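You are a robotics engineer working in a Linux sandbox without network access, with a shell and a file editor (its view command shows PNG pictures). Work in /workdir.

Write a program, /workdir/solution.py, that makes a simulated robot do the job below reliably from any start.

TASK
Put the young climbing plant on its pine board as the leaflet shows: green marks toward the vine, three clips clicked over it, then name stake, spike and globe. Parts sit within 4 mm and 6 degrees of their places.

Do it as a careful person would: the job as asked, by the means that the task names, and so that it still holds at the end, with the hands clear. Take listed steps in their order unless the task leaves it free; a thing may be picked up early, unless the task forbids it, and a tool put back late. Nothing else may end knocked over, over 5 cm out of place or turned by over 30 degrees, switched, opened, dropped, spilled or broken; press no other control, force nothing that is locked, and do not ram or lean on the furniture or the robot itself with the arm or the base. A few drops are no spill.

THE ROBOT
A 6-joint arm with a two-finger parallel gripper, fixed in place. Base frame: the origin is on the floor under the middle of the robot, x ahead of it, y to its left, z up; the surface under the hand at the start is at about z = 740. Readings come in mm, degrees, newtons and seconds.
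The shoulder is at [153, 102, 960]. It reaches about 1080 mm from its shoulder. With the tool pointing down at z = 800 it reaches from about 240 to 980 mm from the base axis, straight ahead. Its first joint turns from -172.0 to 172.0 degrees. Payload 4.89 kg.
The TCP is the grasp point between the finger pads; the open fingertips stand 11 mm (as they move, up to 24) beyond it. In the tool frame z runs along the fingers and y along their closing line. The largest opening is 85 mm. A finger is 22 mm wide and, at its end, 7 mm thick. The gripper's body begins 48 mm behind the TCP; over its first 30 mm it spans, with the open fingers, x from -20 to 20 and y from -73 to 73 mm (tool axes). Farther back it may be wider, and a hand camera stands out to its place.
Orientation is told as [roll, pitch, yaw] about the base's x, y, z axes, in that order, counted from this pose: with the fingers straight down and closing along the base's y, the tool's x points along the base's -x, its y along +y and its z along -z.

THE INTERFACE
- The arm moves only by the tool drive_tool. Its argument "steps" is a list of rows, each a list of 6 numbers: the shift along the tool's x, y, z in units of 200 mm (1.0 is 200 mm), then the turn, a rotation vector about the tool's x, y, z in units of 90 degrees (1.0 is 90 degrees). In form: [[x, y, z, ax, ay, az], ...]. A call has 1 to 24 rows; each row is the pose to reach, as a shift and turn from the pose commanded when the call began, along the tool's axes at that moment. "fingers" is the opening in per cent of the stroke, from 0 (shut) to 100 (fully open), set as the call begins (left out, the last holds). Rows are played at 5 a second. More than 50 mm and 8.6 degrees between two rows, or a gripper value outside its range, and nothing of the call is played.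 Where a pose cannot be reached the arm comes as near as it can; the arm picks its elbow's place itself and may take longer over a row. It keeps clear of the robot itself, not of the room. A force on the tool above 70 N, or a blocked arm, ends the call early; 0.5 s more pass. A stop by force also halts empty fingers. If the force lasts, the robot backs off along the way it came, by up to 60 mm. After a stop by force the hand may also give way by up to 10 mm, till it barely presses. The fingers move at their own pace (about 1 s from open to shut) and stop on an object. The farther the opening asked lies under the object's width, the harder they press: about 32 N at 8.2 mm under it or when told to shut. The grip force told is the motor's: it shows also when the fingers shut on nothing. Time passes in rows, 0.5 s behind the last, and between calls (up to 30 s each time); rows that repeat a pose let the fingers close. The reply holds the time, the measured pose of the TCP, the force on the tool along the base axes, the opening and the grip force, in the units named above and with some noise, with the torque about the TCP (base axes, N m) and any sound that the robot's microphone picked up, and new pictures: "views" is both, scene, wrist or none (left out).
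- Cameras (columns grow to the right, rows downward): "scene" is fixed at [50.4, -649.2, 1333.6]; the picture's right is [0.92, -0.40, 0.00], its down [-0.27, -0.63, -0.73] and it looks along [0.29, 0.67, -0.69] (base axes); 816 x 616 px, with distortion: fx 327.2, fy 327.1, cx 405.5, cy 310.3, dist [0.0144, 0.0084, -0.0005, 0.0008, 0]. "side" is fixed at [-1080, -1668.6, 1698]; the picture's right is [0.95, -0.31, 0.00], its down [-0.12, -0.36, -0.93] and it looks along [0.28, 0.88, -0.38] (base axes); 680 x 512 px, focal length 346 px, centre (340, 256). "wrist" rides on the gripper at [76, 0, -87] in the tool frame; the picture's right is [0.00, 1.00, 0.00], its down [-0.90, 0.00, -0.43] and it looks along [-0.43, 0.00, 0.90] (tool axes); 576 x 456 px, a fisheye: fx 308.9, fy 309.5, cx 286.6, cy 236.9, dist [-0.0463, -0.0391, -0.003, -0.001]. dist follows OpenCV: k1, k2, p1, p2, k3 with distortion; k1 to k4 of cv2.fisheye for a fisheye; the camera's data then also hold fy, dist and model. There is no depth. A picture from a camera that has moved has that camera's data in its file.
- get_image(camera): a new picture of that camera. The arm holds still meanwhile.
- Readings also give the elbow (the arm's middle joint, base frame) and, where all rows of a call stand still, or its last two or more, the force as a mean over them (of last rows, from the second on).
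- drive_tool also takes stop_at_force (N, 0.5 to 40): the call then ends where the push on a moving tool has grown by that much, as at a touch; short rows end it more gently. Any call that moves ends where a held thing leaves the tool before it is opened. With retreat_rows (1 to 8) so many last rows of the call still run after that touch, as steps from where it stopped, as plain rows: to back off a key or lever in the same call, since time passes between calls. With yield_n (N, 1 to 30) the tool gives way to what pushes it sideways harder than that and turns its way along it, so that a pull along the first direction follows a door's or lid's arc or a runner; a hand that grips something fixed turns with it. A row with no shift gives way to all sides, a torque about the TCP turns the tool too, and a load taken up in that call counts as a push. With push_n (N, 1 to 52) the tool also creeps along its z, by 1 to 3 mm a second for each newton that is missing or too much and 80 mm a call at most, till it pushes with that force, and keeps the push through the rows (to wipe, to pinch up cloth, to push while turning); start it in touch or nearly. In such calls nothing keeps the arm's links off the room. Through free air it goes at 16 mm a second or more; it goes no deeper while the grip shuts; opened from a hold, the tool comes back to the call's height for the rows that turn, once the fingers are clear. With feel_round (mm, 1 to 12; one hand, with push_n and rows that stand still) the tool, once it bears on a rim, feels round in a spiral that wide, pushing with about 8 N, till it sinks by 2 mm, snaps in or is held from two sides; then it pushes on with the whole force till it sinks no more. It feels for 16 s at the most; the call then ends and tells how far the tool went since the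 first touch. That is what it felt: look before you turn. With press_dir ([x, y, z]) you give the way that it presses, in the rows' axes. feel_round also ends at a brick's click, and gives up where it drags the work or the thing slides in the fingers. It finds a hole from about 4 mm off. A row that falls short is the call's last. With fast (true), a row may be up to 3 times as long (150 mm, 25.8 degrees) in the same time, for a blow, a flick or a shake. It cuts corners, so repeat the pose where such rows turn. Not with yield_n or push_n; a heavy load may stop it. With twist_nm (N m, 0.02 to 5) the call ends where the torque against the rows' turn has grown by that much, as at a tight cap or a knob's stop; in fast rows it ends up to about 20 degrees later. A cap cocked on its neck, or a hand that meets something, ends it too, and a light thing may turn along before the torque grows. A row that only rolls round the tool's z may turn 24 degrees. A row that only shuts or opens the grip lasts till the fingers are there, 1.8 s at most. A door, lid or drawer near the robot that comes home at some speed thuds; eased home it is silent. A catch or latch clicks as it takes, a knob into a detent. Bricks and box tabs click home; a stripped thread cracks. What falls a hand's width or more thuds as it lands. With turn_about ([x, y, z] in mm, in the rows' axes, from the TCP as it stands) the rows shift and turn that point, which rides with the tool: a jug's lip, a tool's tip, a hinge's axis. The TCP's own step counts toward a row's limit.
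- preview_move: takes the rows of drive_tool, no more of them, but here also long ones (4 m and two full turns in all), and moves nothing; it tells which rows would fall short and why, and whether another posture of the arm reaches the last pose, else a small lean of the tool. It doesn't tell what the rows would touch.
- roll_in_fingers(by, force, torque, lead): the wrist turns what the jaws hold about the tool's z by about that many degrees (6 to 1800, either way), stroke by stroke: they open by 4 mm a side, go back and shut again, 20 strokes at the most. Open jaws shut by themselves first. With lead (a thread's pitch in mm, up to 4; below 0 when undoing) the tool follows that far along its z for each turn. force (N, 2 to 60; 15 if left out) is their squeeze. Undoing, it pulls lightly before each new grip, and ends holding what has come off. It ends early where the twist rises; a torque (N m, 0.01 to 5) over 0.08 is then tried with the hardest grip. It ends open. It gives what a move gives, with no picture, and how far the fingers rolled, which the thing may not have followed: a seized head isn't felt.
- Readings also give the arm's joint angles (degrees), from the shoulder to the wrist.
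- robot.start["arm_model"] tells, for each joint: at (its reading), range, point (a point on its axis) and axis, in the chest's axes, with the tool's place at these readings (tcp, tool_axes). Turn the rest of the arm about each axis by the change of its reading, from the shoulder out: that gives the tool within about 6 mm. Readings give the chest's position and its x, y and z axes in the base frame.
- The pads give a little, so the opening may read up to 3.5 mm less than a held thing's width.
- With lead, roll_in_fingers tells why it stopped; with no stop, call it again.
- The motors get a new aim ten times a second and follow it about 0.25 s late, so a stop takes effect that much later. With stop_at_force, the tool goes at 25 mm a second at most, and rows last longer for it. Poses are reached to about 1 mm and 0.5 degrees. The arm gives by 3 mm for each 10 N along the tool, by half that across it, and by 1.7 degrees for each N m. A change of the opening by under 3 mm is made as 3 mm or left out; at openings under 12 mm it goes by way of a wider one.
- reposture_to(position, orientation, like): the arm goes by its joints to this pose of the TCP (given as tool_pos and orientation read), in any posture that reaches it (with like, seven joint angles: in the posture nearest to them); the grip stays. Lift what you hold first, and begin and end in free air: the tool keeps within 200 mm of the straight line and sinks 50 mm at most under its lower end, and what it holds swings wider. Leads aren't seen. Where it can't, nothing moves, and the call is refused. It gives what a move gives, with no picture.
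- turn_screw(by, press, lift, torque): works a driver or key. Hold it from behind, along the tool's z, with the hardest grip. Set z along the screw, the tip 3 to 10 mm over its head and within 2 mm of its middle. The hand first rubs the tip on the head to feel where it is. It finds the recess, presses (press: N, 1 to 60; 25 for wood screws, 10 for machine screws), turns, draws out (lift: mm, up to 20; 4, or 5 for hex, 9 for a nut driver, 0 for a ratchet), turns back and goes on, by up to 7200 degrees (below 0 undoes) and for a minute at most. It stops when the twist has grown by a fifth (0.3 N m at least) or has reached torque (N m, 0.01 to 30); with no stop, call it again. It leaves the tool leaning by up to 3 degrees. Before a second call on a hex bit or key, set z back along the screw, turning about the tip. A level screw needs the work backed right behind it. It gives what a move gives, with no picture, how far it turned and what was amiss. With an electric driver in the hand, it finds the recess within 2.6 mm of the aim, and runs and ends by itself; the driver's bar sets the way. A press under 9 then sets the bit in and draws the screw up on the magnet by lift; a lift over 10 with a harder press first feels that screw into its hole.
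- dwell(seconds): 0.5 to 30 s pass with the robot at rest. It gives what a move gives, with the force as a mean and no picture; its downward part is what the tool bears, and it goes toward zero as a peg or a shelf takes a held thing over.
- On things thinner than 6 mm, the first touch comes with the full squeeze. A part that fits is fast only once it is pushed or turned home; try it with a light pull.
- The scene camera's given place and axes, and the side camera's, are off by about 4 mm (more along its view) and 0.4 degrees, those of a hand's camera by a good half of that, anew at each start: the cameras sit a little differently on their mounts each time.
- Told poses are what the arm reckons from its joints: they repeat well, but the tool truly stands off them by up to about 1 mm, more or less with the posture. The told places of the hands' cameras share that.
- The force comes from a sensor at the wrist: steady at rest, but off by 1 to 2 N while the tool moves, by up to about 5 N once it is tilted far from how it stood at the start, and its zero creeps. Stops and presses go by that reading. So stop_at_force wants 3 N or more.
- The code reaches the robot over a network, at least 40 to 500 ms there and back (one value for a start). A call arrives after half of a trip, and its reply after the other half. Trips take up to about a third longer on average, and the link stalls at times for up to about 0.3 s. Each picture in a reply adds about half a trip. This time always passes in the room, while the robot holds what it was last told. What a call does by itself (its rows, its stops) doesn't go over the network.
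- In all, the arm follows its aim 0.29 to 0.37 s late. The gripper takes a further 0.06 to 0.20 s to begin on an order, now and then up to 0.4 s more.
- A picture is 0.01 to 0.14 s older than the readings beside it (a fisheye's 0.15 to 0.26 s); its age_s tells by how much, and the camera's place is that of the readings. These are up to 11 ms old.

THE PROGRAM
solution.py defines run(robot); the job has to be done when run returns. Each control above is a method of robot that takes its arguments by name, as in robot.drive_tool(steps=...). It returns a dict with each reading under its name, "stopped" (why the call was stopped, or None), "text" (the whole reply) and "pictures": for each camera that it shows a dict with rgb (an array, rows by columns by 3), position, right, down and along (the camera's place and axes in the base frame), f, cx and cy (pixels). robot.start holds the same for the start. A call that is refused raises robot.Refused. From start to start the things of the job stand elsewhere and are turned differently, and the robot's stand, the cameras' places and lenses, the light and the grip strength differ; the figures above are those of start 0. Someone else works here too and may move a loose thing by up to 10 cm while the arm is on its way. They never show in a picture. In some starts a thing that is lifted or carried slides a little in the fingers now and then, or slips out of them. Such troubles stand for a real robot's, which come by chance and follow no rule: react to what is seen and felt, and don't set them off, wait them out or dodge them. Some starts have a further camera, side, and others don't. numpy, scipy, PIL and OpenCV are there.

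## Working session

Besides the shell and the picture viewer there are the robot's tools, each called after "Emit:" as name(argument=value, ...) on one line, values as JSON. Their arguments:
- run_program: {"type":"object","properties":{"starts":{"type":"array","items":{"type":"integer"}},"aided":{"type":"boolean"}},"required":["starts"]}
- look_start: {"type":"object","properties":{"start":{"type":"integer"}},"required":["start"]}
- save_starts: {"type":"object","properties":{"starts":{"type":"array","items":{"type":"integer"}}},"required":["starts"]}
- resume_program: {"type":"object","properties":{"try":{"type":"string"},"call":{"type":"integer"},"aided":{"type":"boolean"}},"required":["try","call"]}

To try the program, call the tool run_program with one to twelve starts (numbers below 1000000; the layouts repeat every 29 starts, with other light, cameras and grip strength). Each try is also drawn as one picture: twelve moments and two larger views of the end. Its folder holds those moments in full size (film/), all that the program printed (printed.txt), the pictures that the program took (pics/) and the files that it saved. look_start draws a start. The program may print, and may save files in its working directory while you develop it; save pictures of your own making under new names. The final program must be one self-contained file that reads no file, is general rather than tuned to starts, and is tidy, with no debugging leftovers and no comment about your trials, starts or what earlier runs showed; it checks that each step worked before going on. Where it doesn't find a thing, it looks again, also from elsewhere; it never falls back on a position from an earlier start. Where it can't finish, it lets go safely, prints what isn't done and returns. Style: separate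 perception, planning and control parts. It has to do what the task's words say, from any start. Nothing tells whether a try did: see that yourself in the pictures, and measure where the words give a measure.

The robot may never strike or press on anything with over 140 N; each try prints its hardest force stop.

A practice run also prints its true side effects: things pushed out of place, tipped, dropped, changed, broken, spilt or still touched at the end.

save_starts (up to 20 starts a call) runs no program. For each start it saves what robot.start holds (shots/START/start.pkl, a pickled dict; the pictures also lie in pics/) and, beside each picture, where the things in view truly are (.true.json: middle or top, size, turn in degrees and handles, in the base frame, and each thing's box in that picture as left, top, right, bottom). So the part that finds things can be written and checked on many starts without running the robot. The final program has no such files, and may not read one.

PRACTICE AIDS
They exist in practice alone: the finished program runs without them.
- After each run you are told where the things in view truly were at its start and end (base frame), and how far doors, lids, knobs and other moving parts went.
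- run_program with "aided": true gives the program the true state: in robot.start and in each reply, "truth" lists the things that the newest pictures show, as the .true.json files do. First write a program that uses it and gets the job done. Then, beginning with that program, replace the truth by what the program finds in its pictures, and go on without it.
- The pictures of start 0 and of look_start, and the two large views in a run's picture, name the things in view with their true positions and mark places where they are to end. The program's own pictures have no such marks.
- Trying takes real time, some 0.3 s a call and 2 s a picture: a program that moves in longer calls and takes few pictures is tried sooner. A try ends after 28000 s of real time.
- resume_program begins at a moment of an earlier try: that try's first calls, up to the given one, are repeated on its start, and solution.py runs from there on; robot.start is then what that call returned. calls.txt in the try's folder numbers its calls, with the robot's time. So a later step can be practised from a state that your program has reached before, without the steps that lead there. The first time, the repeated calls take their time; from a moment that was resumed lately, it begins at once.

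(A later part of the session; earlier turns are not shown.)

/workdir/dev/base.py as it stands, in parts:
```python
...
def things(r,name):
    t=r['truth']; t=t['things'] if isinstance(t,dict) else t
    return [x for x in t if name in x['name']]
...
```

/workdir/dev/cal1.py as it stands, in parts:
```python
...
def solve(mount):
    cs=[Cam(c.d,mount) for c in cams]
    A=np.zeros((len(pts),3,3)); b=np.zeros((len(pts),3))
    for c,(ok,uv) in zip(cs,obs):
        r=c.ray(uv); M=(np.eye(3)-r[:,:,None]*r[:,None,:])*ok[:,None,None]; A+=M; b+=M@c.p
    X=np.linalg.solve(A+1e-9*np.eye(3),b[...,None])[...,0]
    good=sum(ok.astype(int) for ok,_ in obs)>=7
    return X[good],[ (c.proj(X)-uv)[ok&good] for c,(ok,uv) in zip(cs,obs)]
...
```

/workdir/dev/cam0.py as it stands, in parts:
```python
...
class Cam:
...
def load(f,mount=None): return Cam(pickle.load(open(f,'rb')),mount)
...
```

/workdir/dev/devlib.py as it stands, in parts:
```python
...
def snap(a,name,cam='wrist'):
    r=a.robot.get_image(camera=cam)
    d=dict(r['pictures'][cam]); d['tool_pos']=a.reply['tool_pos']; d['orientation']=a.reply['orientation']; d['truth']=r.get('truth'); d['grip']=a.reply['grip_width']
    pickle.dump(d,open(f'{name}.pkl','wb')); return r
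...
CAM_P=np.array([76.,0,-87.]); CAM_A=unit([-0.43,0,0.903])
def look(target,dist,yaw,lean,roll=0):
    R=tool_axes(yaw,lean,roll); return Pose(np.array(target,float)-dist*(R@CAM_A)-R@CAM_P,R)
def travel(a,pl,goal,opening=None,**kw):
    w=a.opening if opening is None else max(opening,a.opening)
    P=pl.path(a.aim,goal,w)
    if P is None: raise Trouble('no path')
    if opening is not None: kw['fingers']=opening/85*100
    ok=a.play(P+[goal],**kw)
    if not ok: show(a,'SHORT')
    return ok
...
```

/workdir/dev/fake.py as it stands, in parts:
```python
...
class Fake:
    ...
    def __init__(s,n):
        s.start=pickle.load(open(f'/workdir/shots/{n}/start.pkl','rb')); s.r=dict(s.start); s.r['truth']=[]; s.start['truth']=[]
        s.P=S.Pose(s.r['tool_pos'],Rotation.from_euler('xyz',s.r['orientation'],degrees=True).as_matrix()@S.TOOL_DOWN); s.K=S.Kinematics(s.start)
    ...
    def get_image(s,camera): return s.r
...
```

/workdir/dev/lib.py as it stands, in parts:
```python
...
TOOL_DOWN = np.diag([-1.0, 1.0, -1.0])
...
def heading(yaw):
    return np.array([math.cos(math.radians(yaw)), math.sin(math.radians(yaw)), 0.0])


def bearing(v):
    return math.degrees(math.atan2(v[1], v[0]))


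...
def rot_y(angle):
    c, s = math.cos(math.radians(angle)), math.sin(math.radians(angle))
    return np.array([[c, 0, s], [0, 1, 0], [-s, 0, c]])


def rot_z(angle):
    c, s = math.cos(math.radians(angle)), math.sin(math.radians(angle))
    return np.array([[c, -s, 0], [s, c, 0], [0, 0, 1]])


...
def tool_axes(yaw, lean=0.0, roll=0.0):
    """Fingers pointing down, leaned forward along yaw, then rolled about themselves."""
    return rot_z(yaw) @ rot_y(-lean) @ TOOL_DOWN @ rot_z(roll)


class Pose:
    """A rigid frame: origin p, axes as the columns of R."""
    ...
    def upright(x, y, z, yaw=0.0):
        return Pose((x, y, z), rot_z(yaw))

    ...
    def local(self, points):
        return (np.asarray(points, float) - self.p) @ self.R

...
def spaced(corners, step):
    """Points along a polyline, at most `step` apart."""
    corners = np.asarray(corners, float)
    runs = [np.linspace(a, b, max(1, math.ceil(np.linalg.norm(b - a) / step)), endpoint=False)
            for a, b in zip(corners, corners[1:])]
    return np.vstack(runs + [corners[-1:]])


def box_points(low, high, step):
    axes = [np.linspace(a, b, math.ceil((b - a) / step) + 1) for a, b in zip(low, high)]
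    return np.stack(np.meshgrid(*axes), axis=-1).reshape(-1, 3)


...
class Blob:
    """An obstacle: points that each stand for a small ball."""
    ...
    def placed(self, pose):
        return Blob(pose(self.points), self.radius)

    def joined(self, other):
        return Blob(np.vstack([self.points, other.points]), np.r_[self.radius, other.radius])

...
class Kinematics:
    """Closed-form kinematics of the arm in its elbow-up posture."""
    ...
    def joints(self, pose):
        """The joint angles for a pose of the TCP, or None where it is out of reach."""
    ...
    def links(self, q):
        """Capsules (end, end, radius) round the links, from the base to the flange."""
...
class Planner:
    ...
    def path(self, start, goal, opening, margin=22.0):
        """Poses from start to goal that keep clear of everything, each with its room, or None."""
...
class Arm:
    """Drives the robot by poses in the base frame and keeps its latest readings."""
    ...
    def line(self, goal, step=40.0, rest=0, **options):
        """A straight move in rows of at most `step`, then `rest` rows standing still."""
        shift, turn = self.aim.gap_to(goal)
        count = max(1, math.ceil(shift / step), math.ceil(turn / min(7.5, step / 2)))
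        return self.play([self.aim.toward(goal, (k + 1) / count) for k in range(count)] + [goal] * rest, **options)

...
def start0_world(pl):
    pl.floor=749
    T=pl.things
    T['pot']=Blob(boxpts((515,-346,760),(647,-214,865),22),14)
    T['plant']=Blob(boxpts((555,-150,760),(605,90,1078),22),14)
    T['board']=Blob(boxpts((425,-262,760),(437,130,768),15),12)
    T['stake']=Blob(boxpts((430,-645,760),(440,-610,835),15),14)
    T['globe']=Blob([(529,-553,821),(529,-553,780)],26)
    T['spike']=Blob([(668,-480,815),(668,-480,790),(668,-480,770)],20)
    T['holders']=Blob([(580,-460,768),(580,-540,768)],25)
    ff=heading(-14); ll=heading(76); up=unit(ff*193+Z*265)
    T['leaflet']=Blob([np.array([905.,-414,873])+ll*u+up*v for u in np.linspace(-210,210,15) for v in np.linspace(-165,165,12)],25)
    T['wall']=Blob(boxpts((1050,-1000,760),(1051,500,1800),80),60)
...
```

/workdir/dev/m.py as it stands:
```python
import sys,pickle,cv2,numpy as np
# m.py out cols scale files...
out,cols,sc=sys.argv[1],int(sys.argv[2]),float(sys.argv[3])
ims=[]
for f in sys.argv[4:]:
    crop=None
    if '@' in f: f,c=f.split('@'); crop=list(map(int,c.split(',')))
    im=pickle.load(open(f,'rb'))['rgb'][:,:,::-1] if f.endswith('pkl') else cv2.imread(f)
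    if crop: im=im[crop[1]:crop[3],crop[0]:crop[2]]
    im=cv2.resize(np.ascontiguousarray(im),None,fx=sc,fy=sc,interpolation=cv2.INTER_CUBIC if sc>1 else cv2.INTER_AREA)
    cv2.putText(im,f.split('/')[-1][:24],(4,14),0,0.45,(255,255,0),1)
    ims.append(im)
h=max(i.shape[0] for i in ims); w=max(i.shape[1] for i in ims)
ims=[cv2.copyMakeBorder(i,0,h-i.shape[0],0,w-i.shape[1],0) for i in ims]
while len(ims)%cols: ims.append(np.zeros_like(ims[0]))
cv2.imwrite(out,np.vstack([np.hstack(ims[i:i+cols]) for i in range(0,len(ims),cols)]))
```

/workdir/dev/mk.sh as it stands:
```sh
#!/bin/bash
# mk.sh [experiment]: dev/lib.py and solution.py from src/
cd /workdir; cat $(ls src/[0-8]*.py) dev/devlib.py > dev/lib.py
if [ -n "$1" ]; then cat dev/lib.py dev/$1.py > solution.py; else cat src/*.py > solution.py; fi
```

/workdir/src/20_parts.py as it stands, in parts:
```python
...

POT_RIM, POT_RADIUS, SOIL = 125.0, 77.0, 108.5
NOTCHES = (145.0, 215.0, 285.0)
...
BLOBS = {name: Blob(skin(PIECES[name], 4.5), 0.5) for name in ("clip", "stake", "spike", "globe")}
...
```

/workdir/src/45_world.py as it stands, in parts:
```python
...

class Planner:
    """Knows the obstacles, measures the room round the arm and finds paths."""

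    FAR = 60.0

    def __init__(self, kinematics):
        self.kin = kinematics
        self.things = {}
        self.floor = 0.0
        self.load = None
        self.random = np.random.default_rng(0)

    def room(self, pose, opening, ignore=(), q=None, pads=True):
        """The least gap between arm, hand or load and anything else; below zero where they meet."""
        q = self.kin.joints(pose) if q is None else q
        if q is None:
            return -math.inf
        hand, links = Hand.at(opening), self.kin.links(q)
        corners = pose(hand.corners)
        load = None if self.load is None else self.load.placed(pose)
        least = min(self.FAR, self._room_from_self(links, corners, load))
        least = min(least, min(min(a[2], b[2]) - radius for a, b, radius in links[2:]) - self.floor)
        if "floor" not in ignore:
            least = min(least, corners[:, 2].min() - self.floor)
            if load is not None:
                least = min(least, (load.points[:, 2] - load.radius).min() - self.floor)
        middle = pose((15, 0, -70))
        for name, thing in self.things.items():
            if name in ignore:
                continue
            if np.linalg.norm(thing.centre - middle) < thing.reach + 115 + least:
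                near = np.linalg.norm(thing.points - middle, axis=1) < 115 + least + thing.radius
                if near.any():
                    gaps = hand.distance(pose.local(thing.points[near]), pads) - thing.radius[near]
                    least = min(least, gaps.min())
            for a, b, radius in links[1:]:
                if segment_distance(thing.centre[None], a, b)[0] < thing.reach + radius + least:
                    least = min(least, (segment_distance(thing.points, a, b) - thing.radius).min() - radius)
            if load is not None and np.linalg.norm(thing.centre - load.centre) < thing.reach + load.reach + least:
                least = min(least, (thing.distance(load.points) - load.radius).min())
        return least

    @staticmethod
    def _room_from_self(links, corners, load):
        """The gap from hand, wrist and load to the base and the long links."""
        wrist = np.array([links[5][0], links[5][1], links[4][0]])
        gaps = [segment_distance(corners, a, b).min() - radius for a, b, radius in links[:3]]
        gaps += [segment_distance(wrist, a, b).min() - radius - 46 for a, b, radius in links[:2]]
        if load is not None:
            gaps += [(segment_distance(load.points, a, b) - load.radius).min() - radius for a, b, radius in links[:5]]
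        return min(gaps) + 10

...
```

View /workdir/v/a.png

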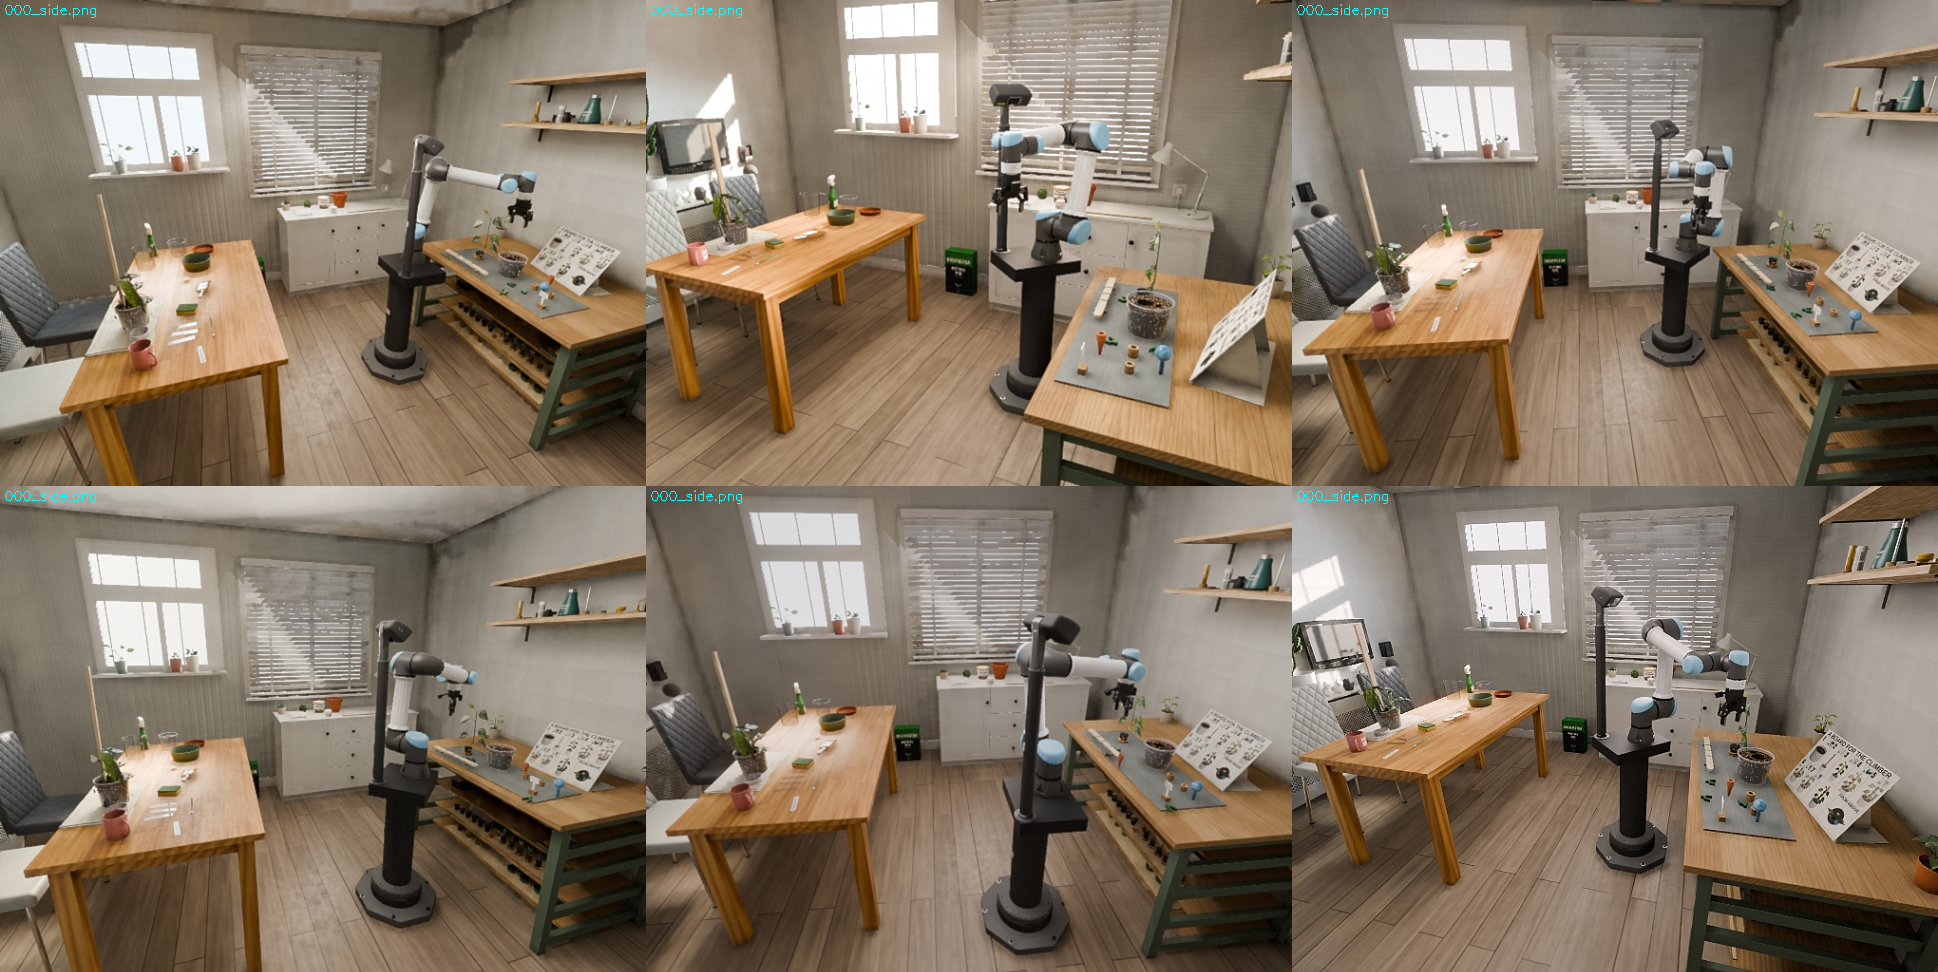

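View /workdir/v/b.png

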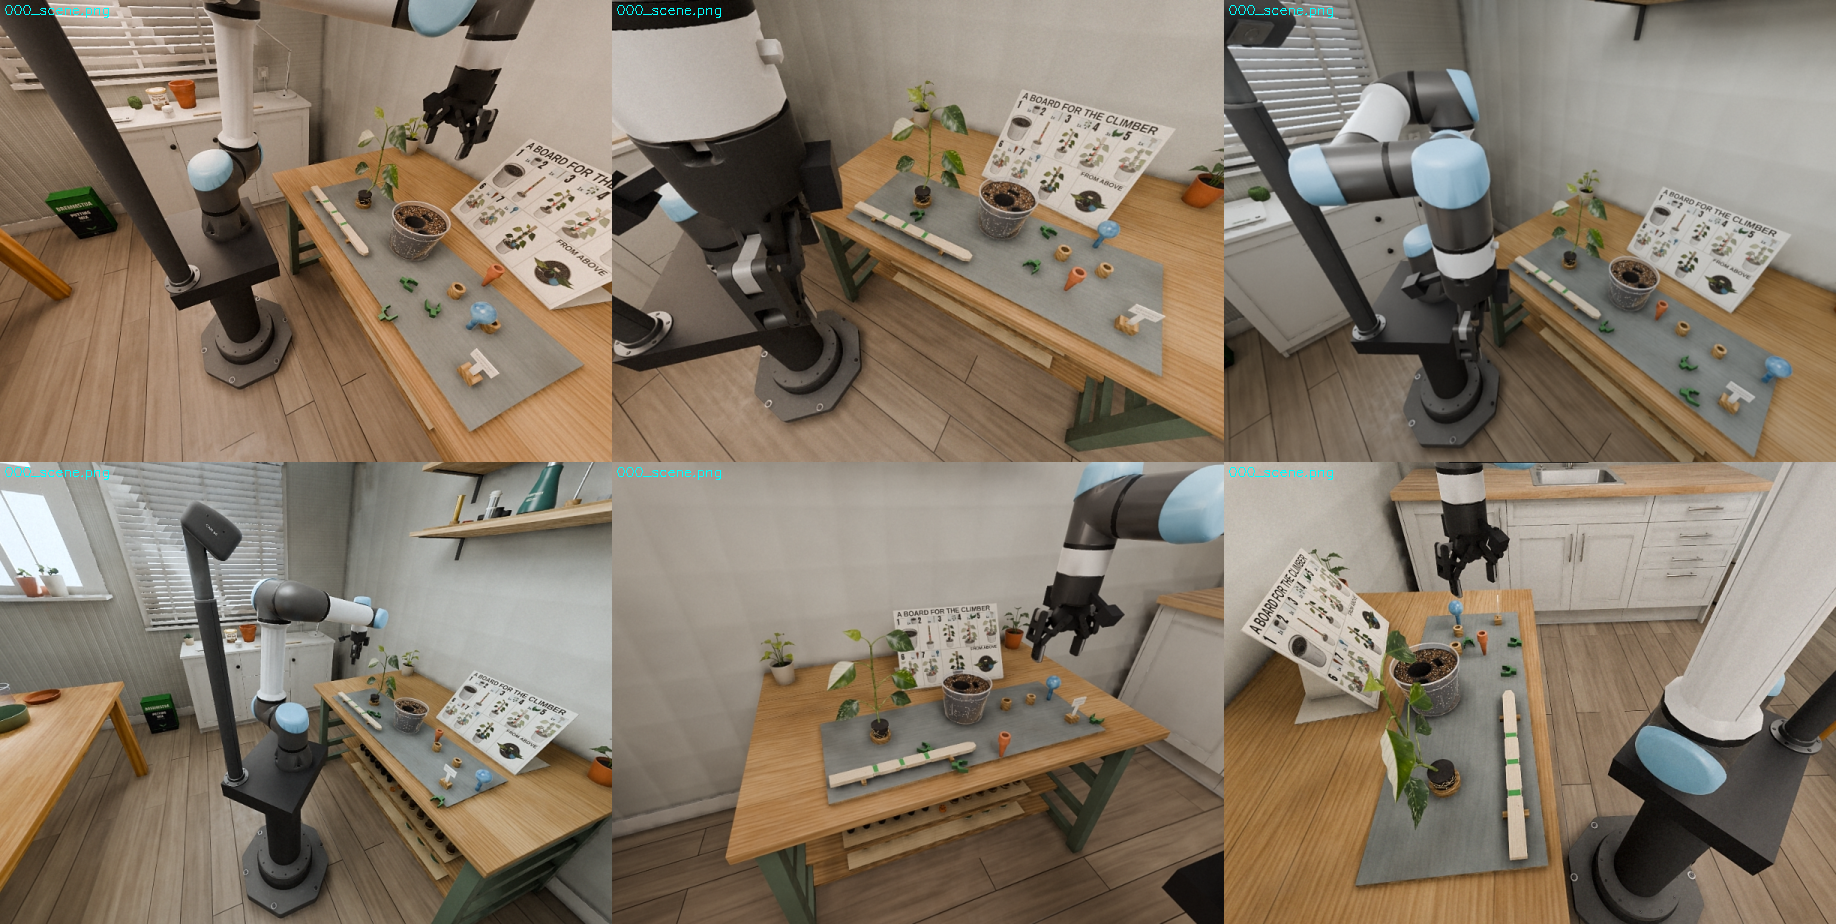

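```bash
cd /workdir && python3 - <<'EOF'
import sys; sys.path.insert(0,'dev')
from cam0 import *
def cam(n,c): return Cam(pickle.load(open(f'shots/{n}/start.pkl','rb'))['pictures'][c])
def ray(c,uv):
    m=(np.array(uv,float)-c.c)/c.f; r=c.R@np.r_[m,1]; return r/np.linalg.norm(r)
def tri(obs):
    A=np.zeros((3,3)); b=np.zeros(3)
    for c,uv in obs:
        r=ray(c,uv); M=np.eye(3)-np.outer(r,r); A+=M; b+=M@c.p
    return np.linalg.solve(A,b)
s=1/0.75
print('foot',tri([(cam(0,'scene'),(243,371)),(cam(17,'scene'),(236*s,(778-462)*s)),(cam(23,'scene'),((1368-1224)*s,327*s))]))
print('head',tri([(cam(17,'scene'),(212*s,(530-462)*s)),(cam(23,'scene'),((1258-1224)*s,28*s)),(cam(6,'side'),((1010-646)/.95,95/.95))]))
c=cam(17,'scene')
for uv in [(222,786),(288,812),(322,742)]:
    r=ray(c,(uv[0]*s,(uv[1]-462)*s)); print(c.p+r*(800-c.p[2])/r[2])
EOF
python3 dev/m.py v/a.png 3 2.2 runs/020_start0/pot0.pkl@150,100,420,370 runs/020_start0/b2.pkl@150,0,420,270 runs/027_start0/k3.pkl@230,20,500,290 runs/025_start0/c20.pkl@150,150,420,420 runs/025_start0/c21.pkl@150,150,420,420 runs/025_start0/c23.pkl@150,150,420,420
```

```text
foot [ -87.67931763 -176.51146663  803.62168178]
head [   7.54023862 -199.54972961 1530.30529325]
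[-106.55172851 -231.88250605  800.        ]
[ 149.8494463  -224.69133642  800.        ]
[126.94804745 132.55481615 800.        ]
```

View /workdir/v/a.png

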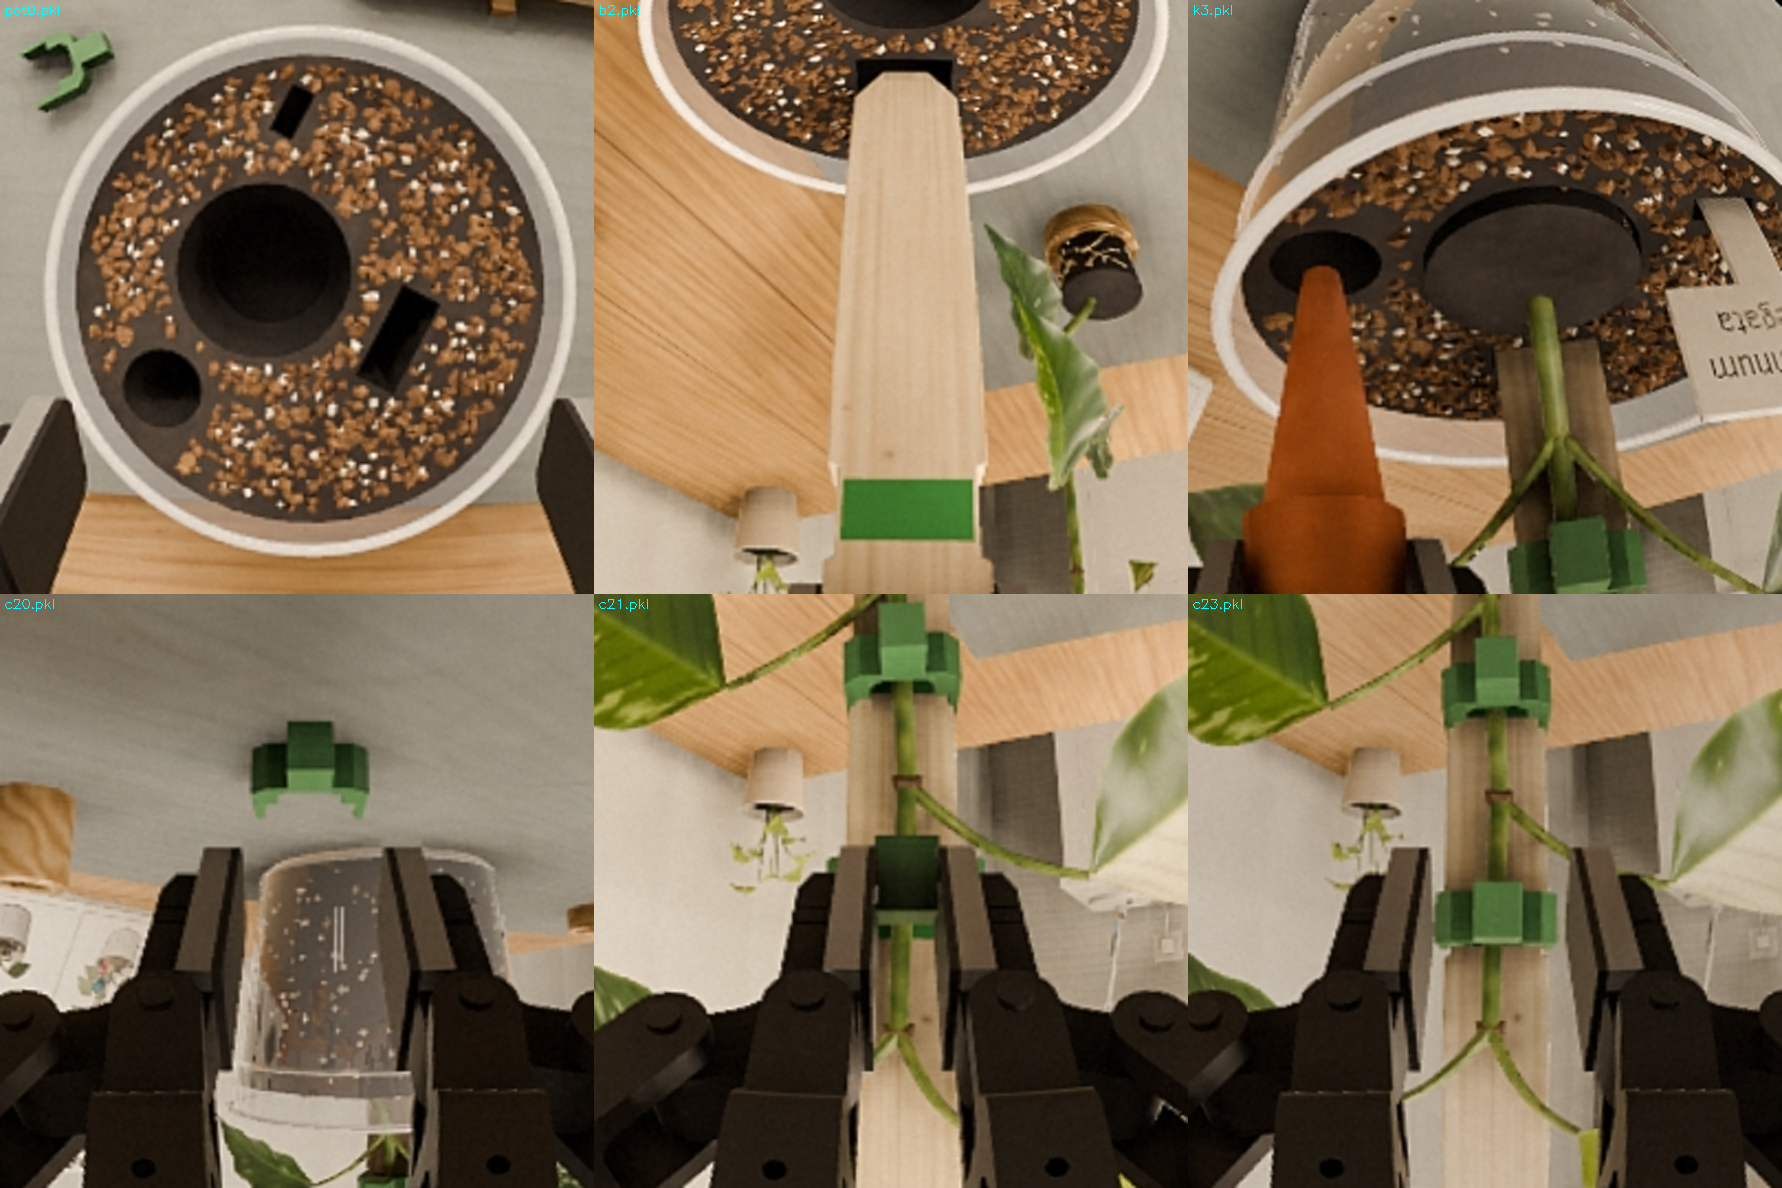

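```bash
cd /workdir && python3 - <<'EOF'
import re
s=open('src/45_world.py').read()
s=s.replace('''        self.things = {}
        self.floor = 0.0
        self.load = None
''','''        self.things = {"stand": STAND}
        self.floor = MAT_TOP
        self.mat = None
        self.load = None
''')
s=s.replace('''        if "floor" not in ignore:
''','''        ends = np.array([end for a, b, _ in links[2:] for end in (a, b)])
        least = min(least, self._room_from_back(ends) - 50, self._room_from_back(corners))
        if load is not None:
            least = min(least, self._room_from_back(load.points))
        if "floor" not in ignore:
''')
s=s.replace('''    @staticmethod
    def _room_from_self(''','''    def _room_from_back(self, points):
        """The gap to the strip behind the mat, where the leaflet stands, and to the wall and its shelf."""
        if self.mat is None:
            return self.FAR
        depth, _, height = self.mat.local(points).T
        leaflet = np.maximum(0.81 * (200 - depth) + 0.58 * height, height - 280)
        shelf = np.maximum(250 - depth, 700 - height)
        return min(leaflet.min(), shelf.min(), 440 - depth.max())

    @staticmethod
    def _room_from_self(''')
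s=s.replace('''class Planner:''','''STAND = (Blob(box_points((-95, -215, 780), (135, 120, 780), 25.0), 22.0)
         .joined(Blob(spaced([(-88, -177, 800), (-88, -177, 1540)], 25.0), 32.0))
         .joined(Blob(box_points((-60, -230, 1530), (20, -150, 1530), 40.0), 70.0)))


class Planner:''')
open('src/45_world.py','w').write(s)
s=open('src/20_parts.py').read()
s=s.replace('POT_RIM, POT_RADIUS','MAT_TOP, MAT_THICK, MAT_HALF = 749.0, 9.0, (160.0, 420.0)\nPOT_RIM, POT_RADIUS',1)
open('src/20_parts.py','w').write(s)
EOF
cat >> dev/devlib.py <<'EOF'
def true_poses(things):
    """name -> Pose (clips as clip0..), for things resting in their usual way"""
    out={}; k=0
    for t in things:
        n=t['name']; c=np.array(t['centre'],float); f=t['yaw']+90
        if 'nursery' in n: out['pot']=Pose.upright(c[0],c[1],749,f)
        elif 'pine' in n:
            if c[2]<800: out['board']=Pose(c,np.column_stack([-Z,heading(t['yaw']+180),heading(t['yaw']+90)]))@Pose((0,0,-200))
        elif 'climbing' in n: out['plant']=Pose.upright(*(c-9*heading(f))[:2],c[2]-169,f)
        elif 'name' in n: out['stake']=Pose.upright(c[0],c[1],c[2]-44,f)
        elif 'spike' in n: out['spike']=Pose.upright(c[0],c[1],c[2]-39) if t['tilt']<30 else Pose(c,rot_z(t['yaw'])@rot_y(82))@Pose((0,0,-39))
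        elif 'globe' in n: out['globe']=Pose.upright(c[0],c[1],c[2]-48)
        elif 'clip' in n: out[f'clip{k}']=Pose(c,rot_z(f)@rot_y(90-t['tilt'])); k+=1
    if 'board' in out:
        b=out['board']; y=bearing(b.R[:,2])-90; out['mat']=Pose.upright(*b((0,0,200))[:2],749,y)@Pose((109,-210,0))
    return out
EOF
cat > dev/e21.py <<'EOF'
def run(robot):
    a=Arm(robot); pl=Planner(Kinematics(robot.start)); T=pl.things
    W=true_poses(robot.start['truth']); print(list(W))
    a.line(Pose((*a.aim.p[:2],1200),a.aim.R),rest=1)
    b=bearing(a.aim.p); T['all']=Blob(box_points((200,-1000,1000),(1100,900,1000),100),100)
    travel(a,pl,Pose(440*heading(b)+Z*1290,tool_axes(b,0)),85); snap(a,'o0'); del T['all']
    r=robot.get_image(camera='scene'); W={**true_poses(r['truth']),**W}
    M=pl.mat=W.pop('mat')
    for n,P in W.items(): T[n]=BLOBS[n.rstrip('012')].placed(P)
    T['holders']=Blob(M([(45,-180,19),(45,-260,19),(-93,-350,10)]),25)
    def go(cands,name):
        for P in cands:
            if pl.room(P,85)>20:
                try: travel(a,pl,P,85)
                except Trouble: continue
                snap(a,name); return
        print('no view',name)
    for k,l in enumerate((300,100,-100,-300)):
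        go([Pose(M((f,l,0))+Z*h,tool_axes(M.yaw,lean))@Pose(-CAM_P) for f,h,lean in ((-70,480,0),(-120,470,8),(-200,470,18))],f's{k}')
    c=W['pot']((0,0,108)); b=bearing(c)
    for k,(yaw,lean) in enumerate([(0,-20),(70,10),(40,35),(-70,10),(-20,35)]):
        go([look(c,d,b+yaw*s,lean) for d in (210,250,290) for s in (1,0.7)],f'pot{k}')
    for n,P in W.items():
        if n in('pot','board'): continue
        c=P((0,0,0 if 'clip' in n else 50)); b=bearing(c)
        if n=='plant': go([look(c,d,P.yaw+y,lean) for d in (260,300) for y,lean in ((30,25),(-30,25),(0,25),(0,40))],n); continue
        go([look(c,d,b+y,lean) for d in (220,260,320) for lean in (-10,10,25) for y in (0,40,-40)],n)
    go([look(W['board']((0,0,190)),d,M.yaw,lean) for d in (260,320) for lean in (0,15,30)],'board')
EOF
dev/mk.sh e21; python3 - <<'EOF'
s=open('/workdir/dev/fake.py').read()
s=s.replace("s.r['truth']=[]; s.start['truth']=[]","import json; s.r['truth']=s.start['truth']=json.load(open(f'/workdir/shots/{n}/pics/000_scene.true.json'))['things']; s.r['pictures']={'wrist':{},'scene':{}}")
open('/workdir/dev/fake.py','w').write(s)
EOF
for s in 13 28 17 14 9 21 18 5; do python3 dev/fake.py $s 2>&1 | tail -4; done
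```

```text
  File "/workdir/solution.py", line 662, in travel
    if P is None: raise Trouble('no path')
                  ^^^^^^^^^^^^^^^^^^^^^^^^
solution.Trouble: no path
  File "/workdir/solution.py", line 662, in travel
    if P is None: raise Trouble('no path')
                  ^^^^^^^^^^^^^^^^^^^^^^^^
solution.Trouble: no path
  File "/workdir/solution.py", line 662, in travel
    if P is None: raise Trouble('no path')
                  ^^^^^^^^^^^^^^^^^^^^^^^^
solution.Trouble: no path
  File "/workdir/solution.py", line 662, in travel
    if P is None: raise Trouble('no path')
                  ^^^^^^^^^^^^^^^^^^^^^^^^
solution.Trouble: no path
['pot', 'board', 'plant', 'stake', 'spike', 'globe', 'clip0', 'clip1', 'clip2', 'mat']
end 61.4
  File "/workdir/solution.py", line 662, in travel
    if P is None: raise Trouble('no path')
                  ^^^^^^^^^^^^^^^^^^^^^^^^
solution.Trouble: no path
  File "/workdir/solution.py", line 662, in travel
    if P is None: raise Trouble('no path')
                  ^^^^^^^^^^^^^^^^^^^^^^^^
solution.Trouble: no path
  File "/workdir/solution.py", line 662, in travel
    if P is None: raise Trouble('no path')
                  ^^^^^^^^^^^^^^^^^^^^^^^^
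solution.Trouble: no path
```

```bash
cd /workdir && python3 - <<'EOF'
import sys; sys.path.insert(0,'dev')
from lib import *
for n in (13,28,17,14,3,23,12):
    s=pickle.load(open(f'shots/{n}/start.pkl','rb')); k=Kinematics(s); pl=Planner(k)
    p=np.array(s['tool_pos']); b=bearing(p)
    for P in (Pose(p,TOOL_DOWN),Pose((*p[:2],1200),TOOL_DOWN),Pose(440*heading(b)+Z*1290,tool_axes(b,0)),Pose(520*heading(b)+Z*1250,tool_axes(b,0))):
        q=k.joints(P); print(n,None if q is None else q.round(),round(pl.room(P,85),1),end=' | ')
    print()
EOF
```

```text
13 [-53.   5.  92.  97.  90. -53.] 10.0 | 13 [-53.   5.  76.  81.  90. -53.] 10.0 | 13 [-60. -12.  79.  66.  90. -25.] 10.0 | 13 [-56.  -3.  77.  74.  90. -21.] 10.0 | 
28 [ 43. -13. 104.  91.  90.  43.] 10.0 | 28 [ 43. -13.  93.  80.  90.  43.] 10.0 | 28 [ 42. -10.  77.  67.  90. -12.] 10.0 | 28 [ 44.  -1.  75.  74.  90. -10.] 10.0 | 
17 [ 66.   6.  97. 103.  90.  66.] 10.0 | 17 [66.  6. 76. 81. 90. 66.] 10.0 | 17 [ 64.  -8.  75.  67.  90. -10.] 10.0 | 17 [65.  2. 72. 74. 90. -9.] 10.0 | 
14 [-55.  -0.  91.  91.  90. -55.] 10.0 | 14 [-55.   0.  81.  82.  90. -55.] 10.0 | 14 [-61. -12.  79.  66.  90. -25.] 10.0 | 14 [-57.  -3.  77.  74.  90. -21.] 10.0 | 
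3 [ 27.  12.  90. 102.  90.  27.] 10.0 | 3 [27. 12. 69. 80. 90. 27.] 10.0 | 3 [ 22. -12.  79.  66.  90. -15.] 10.0 | 3 [ 25.  -3.  77.  74.  90. -12.] 10.0 | 
23 [-74.  -7. 101.  94.  90. -74.] 10.0 | 23 [-74.  -6.  88.  81.  90. -74.] 10.0 | 23 [-77. -11.  77.  67.  90. -26.] -23.0 | 23 [-73.  -2.  76.  74.  90. -22.] 10.0 | 
12 [-79.   1.  91.  92.  90. -79.] 10.0 | 12 [-79.   1.  80.  82.  90. -79.] 10.0 | 12 [-84. -10.  77.  67.  90. -26.] -47.5 | 12 [-80.  -1.  75.  74.  90. -22.] -4.2 | 
```

```bash
cd /workdir && sed -i 's/            return self.FAR$/            return math.inf/' src/45_world.py && python3 - <<'EOF'
s=open('/workdir/dev/e21.py').read()
s=s.replace("travel(a,pl,Pose(440*heading(b)+Z*1290,tool_axes(b,0)),85)","b=float(np.clip(b,-40,60)); travel(a,pl,Pose(500*heading(b)+Z*1260,tool_axes(b,0)),85)")
open('/workdir/dev/e21.py','w').write(s)
EOF
dev/mk.sh e21; for s in 13 28 17 14 9 21 18 5 23 3; do python3 dev/fake.py $s 2>&1 | tail -3; done
```

```text
    if P is None: raise Trouble('no path')
                  ^^^^^^^^^^^^^^^^^^^^^^^^
solution.Trouble: no path
['pot', 'board', 'plant', 'stake', 'spike', 'globe', 'clip0', 'clip1', 'clip2', 'mat']
end 48.6
['pot', 'board', 'plant', 'stake', 'spike', 'globe', 'clip0', 'clip1', 'clip2', 'mat']
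end 57.0
    if P is None: raise Trouble('no path')
                  ^^^^^^^^^^^^^^^^^^^^^^^^
solution.Trouble: no path
['pot', 'board', 'plant', 'stake', 'spike', 'globe', 'clip0', 'clip1', 'clip2', 'mat']
end 58.2
    if P is None: raise Trouble('no path')
                  ^^^^^^^^^^^^^^^^^^^^^^^^
solution.Trouble: no path
    if P is None: raise Trouble('no path')
                  ^^^^^^^^^^^^^^^^^^^^^^^^
solution.Trouble: no path
    if P is None: raise Trouble('no path')
                  ^^^^^^^^^^^^^^^^^^^^^^^^
solution.Trouble: no path
    if P is None: raise Trouble('no path')
                  ^^^^^^^^^^^^^^^^^^^^^^^^
solution.Trouble: no path
no view s3
no view pot4
end 47.8
```

```bash
cd /workdir && python3 - <<'EOF'
import sys; sys.path.insert(0,'dev')
from lib import *
for n in (13,14,21,18):
    s=pickle.load(open(f'shots/{n}/start.pkl','rb')); k=Kinematics(s); pl=Planner(k)
    p=np.array(s['tool_pos']); b=float(np.clip(bearing(p),-40,60))
    for it in range(2):
      for P in (Pose((*p[:2],1200),TOOL_DOWN),Pose(500*heading(b)+Z*1260,tool_axes(b,0))):
        q=k.joints(P); print(n,None if q is None else q.round(),round(pl.room(P,85),1),end=' | ')
      pl.things['all']=Blob(box_points((200,-1000,1000),(1100,900,1000),100),100)
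    print()
EOF
```

```text
13 [-53.   5.  76.  81.  90. -53.] 60.0 | 13 [-57.  -6.  78.  72.  90. -22.] 35.9 | 13 [-53.   5.  76.  81.  90. -53.] -131.1 | 13 [-57.  -6.  78.  72.  90. -22.] -131.1 | 
14 [-55.   0.  81.  82.  90. -55.] 60.0 | 14 [-58.  -6.  78.  72.  90. -22.] 34.4 | 14 [-55.   0.  81.  82.  90. -55.] -131.0 | 14 [-58.  -6.  78.  72.  90. -22.] -130.9 | 
21 [-33.   0.  81.  82.  90. -33.] 60.0 | 21 [-35.  -7.  79.  72.  90. -20.] 60.0 | 21 [-33.   0.  81.  82.  90. -33.] -98.1 | 21 [-35.  -7.  79.  72.  90. -20.] -99.7 | 
18 [-43.   1.  81.  82.  90. -43.] 60.0 | 18 [-46.  -6.  79.  72.  90. -21.] 52.9 | 18 [-43.   1.  81.  82.  90. -43.] -119.9 | 18 [-46.  -6.  79.  72.  90. -21.] -121.1 | 
```

```bash
cd /workdir && python3 - <<'EOF'
s=open('/workdir/dev/e21.py').read()
s=s.replace("T['all']=Blob(box_points((200,-1000,1000),(1100,900,1000),100),100)","pl.floor=1110").replace("del T['all']","pl.floor=749")
open('/workdir/dev/e21.py','w').write(s)
EOF
dev/mk.sh e21; for s in 13 28 17 14 9 21 18 5 23 3; do python3 dev/fake.py $s 2>&1 | tail -3; done
```

```text
['pot', 'board', 'plant', 'stake', 'spike', 'globe', 'clip0', 'clip1', 'clip2', 'mat']
no view s3
end 51.2
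['pot', 'board', 'plant', 'stake', 'spike', 'globe', 'clip0', 'clip1', 'clip2', 'mat']
end 48.6
['pot', 'board', 'plant', 'stake', 'spike', 'globe', 'clip0', 'clip1', 'clip2', 'mat']
end 57.0
['pot', 'board', 'plant', 'stake', 'spike', 'globe', 'clip0', 'clip1', 'clip2', 'mat']
end 47.2
['pot', 'board', 'plant', 'stake', 'spike', 'globe', 'clip0', 'clip1', 'clip2', 'mat']
end 54.4
no view pot0
no view pot4
end 43.6
['pot', 'board', 'plant', 'stake', 'spike', 'globe', 'clip0', 'clip1', 'clip2', 'mat']
no view s3
end 48.0
['pot', 'board', 'plant', 'stake', 'spike', 'globe', 'clip0', 'clip1', 'clip2', 'mat']
no view pot4
end 54.6
no view s3
no view pot4
end 50.6
no view s3
no view pot4
end 47.4
```

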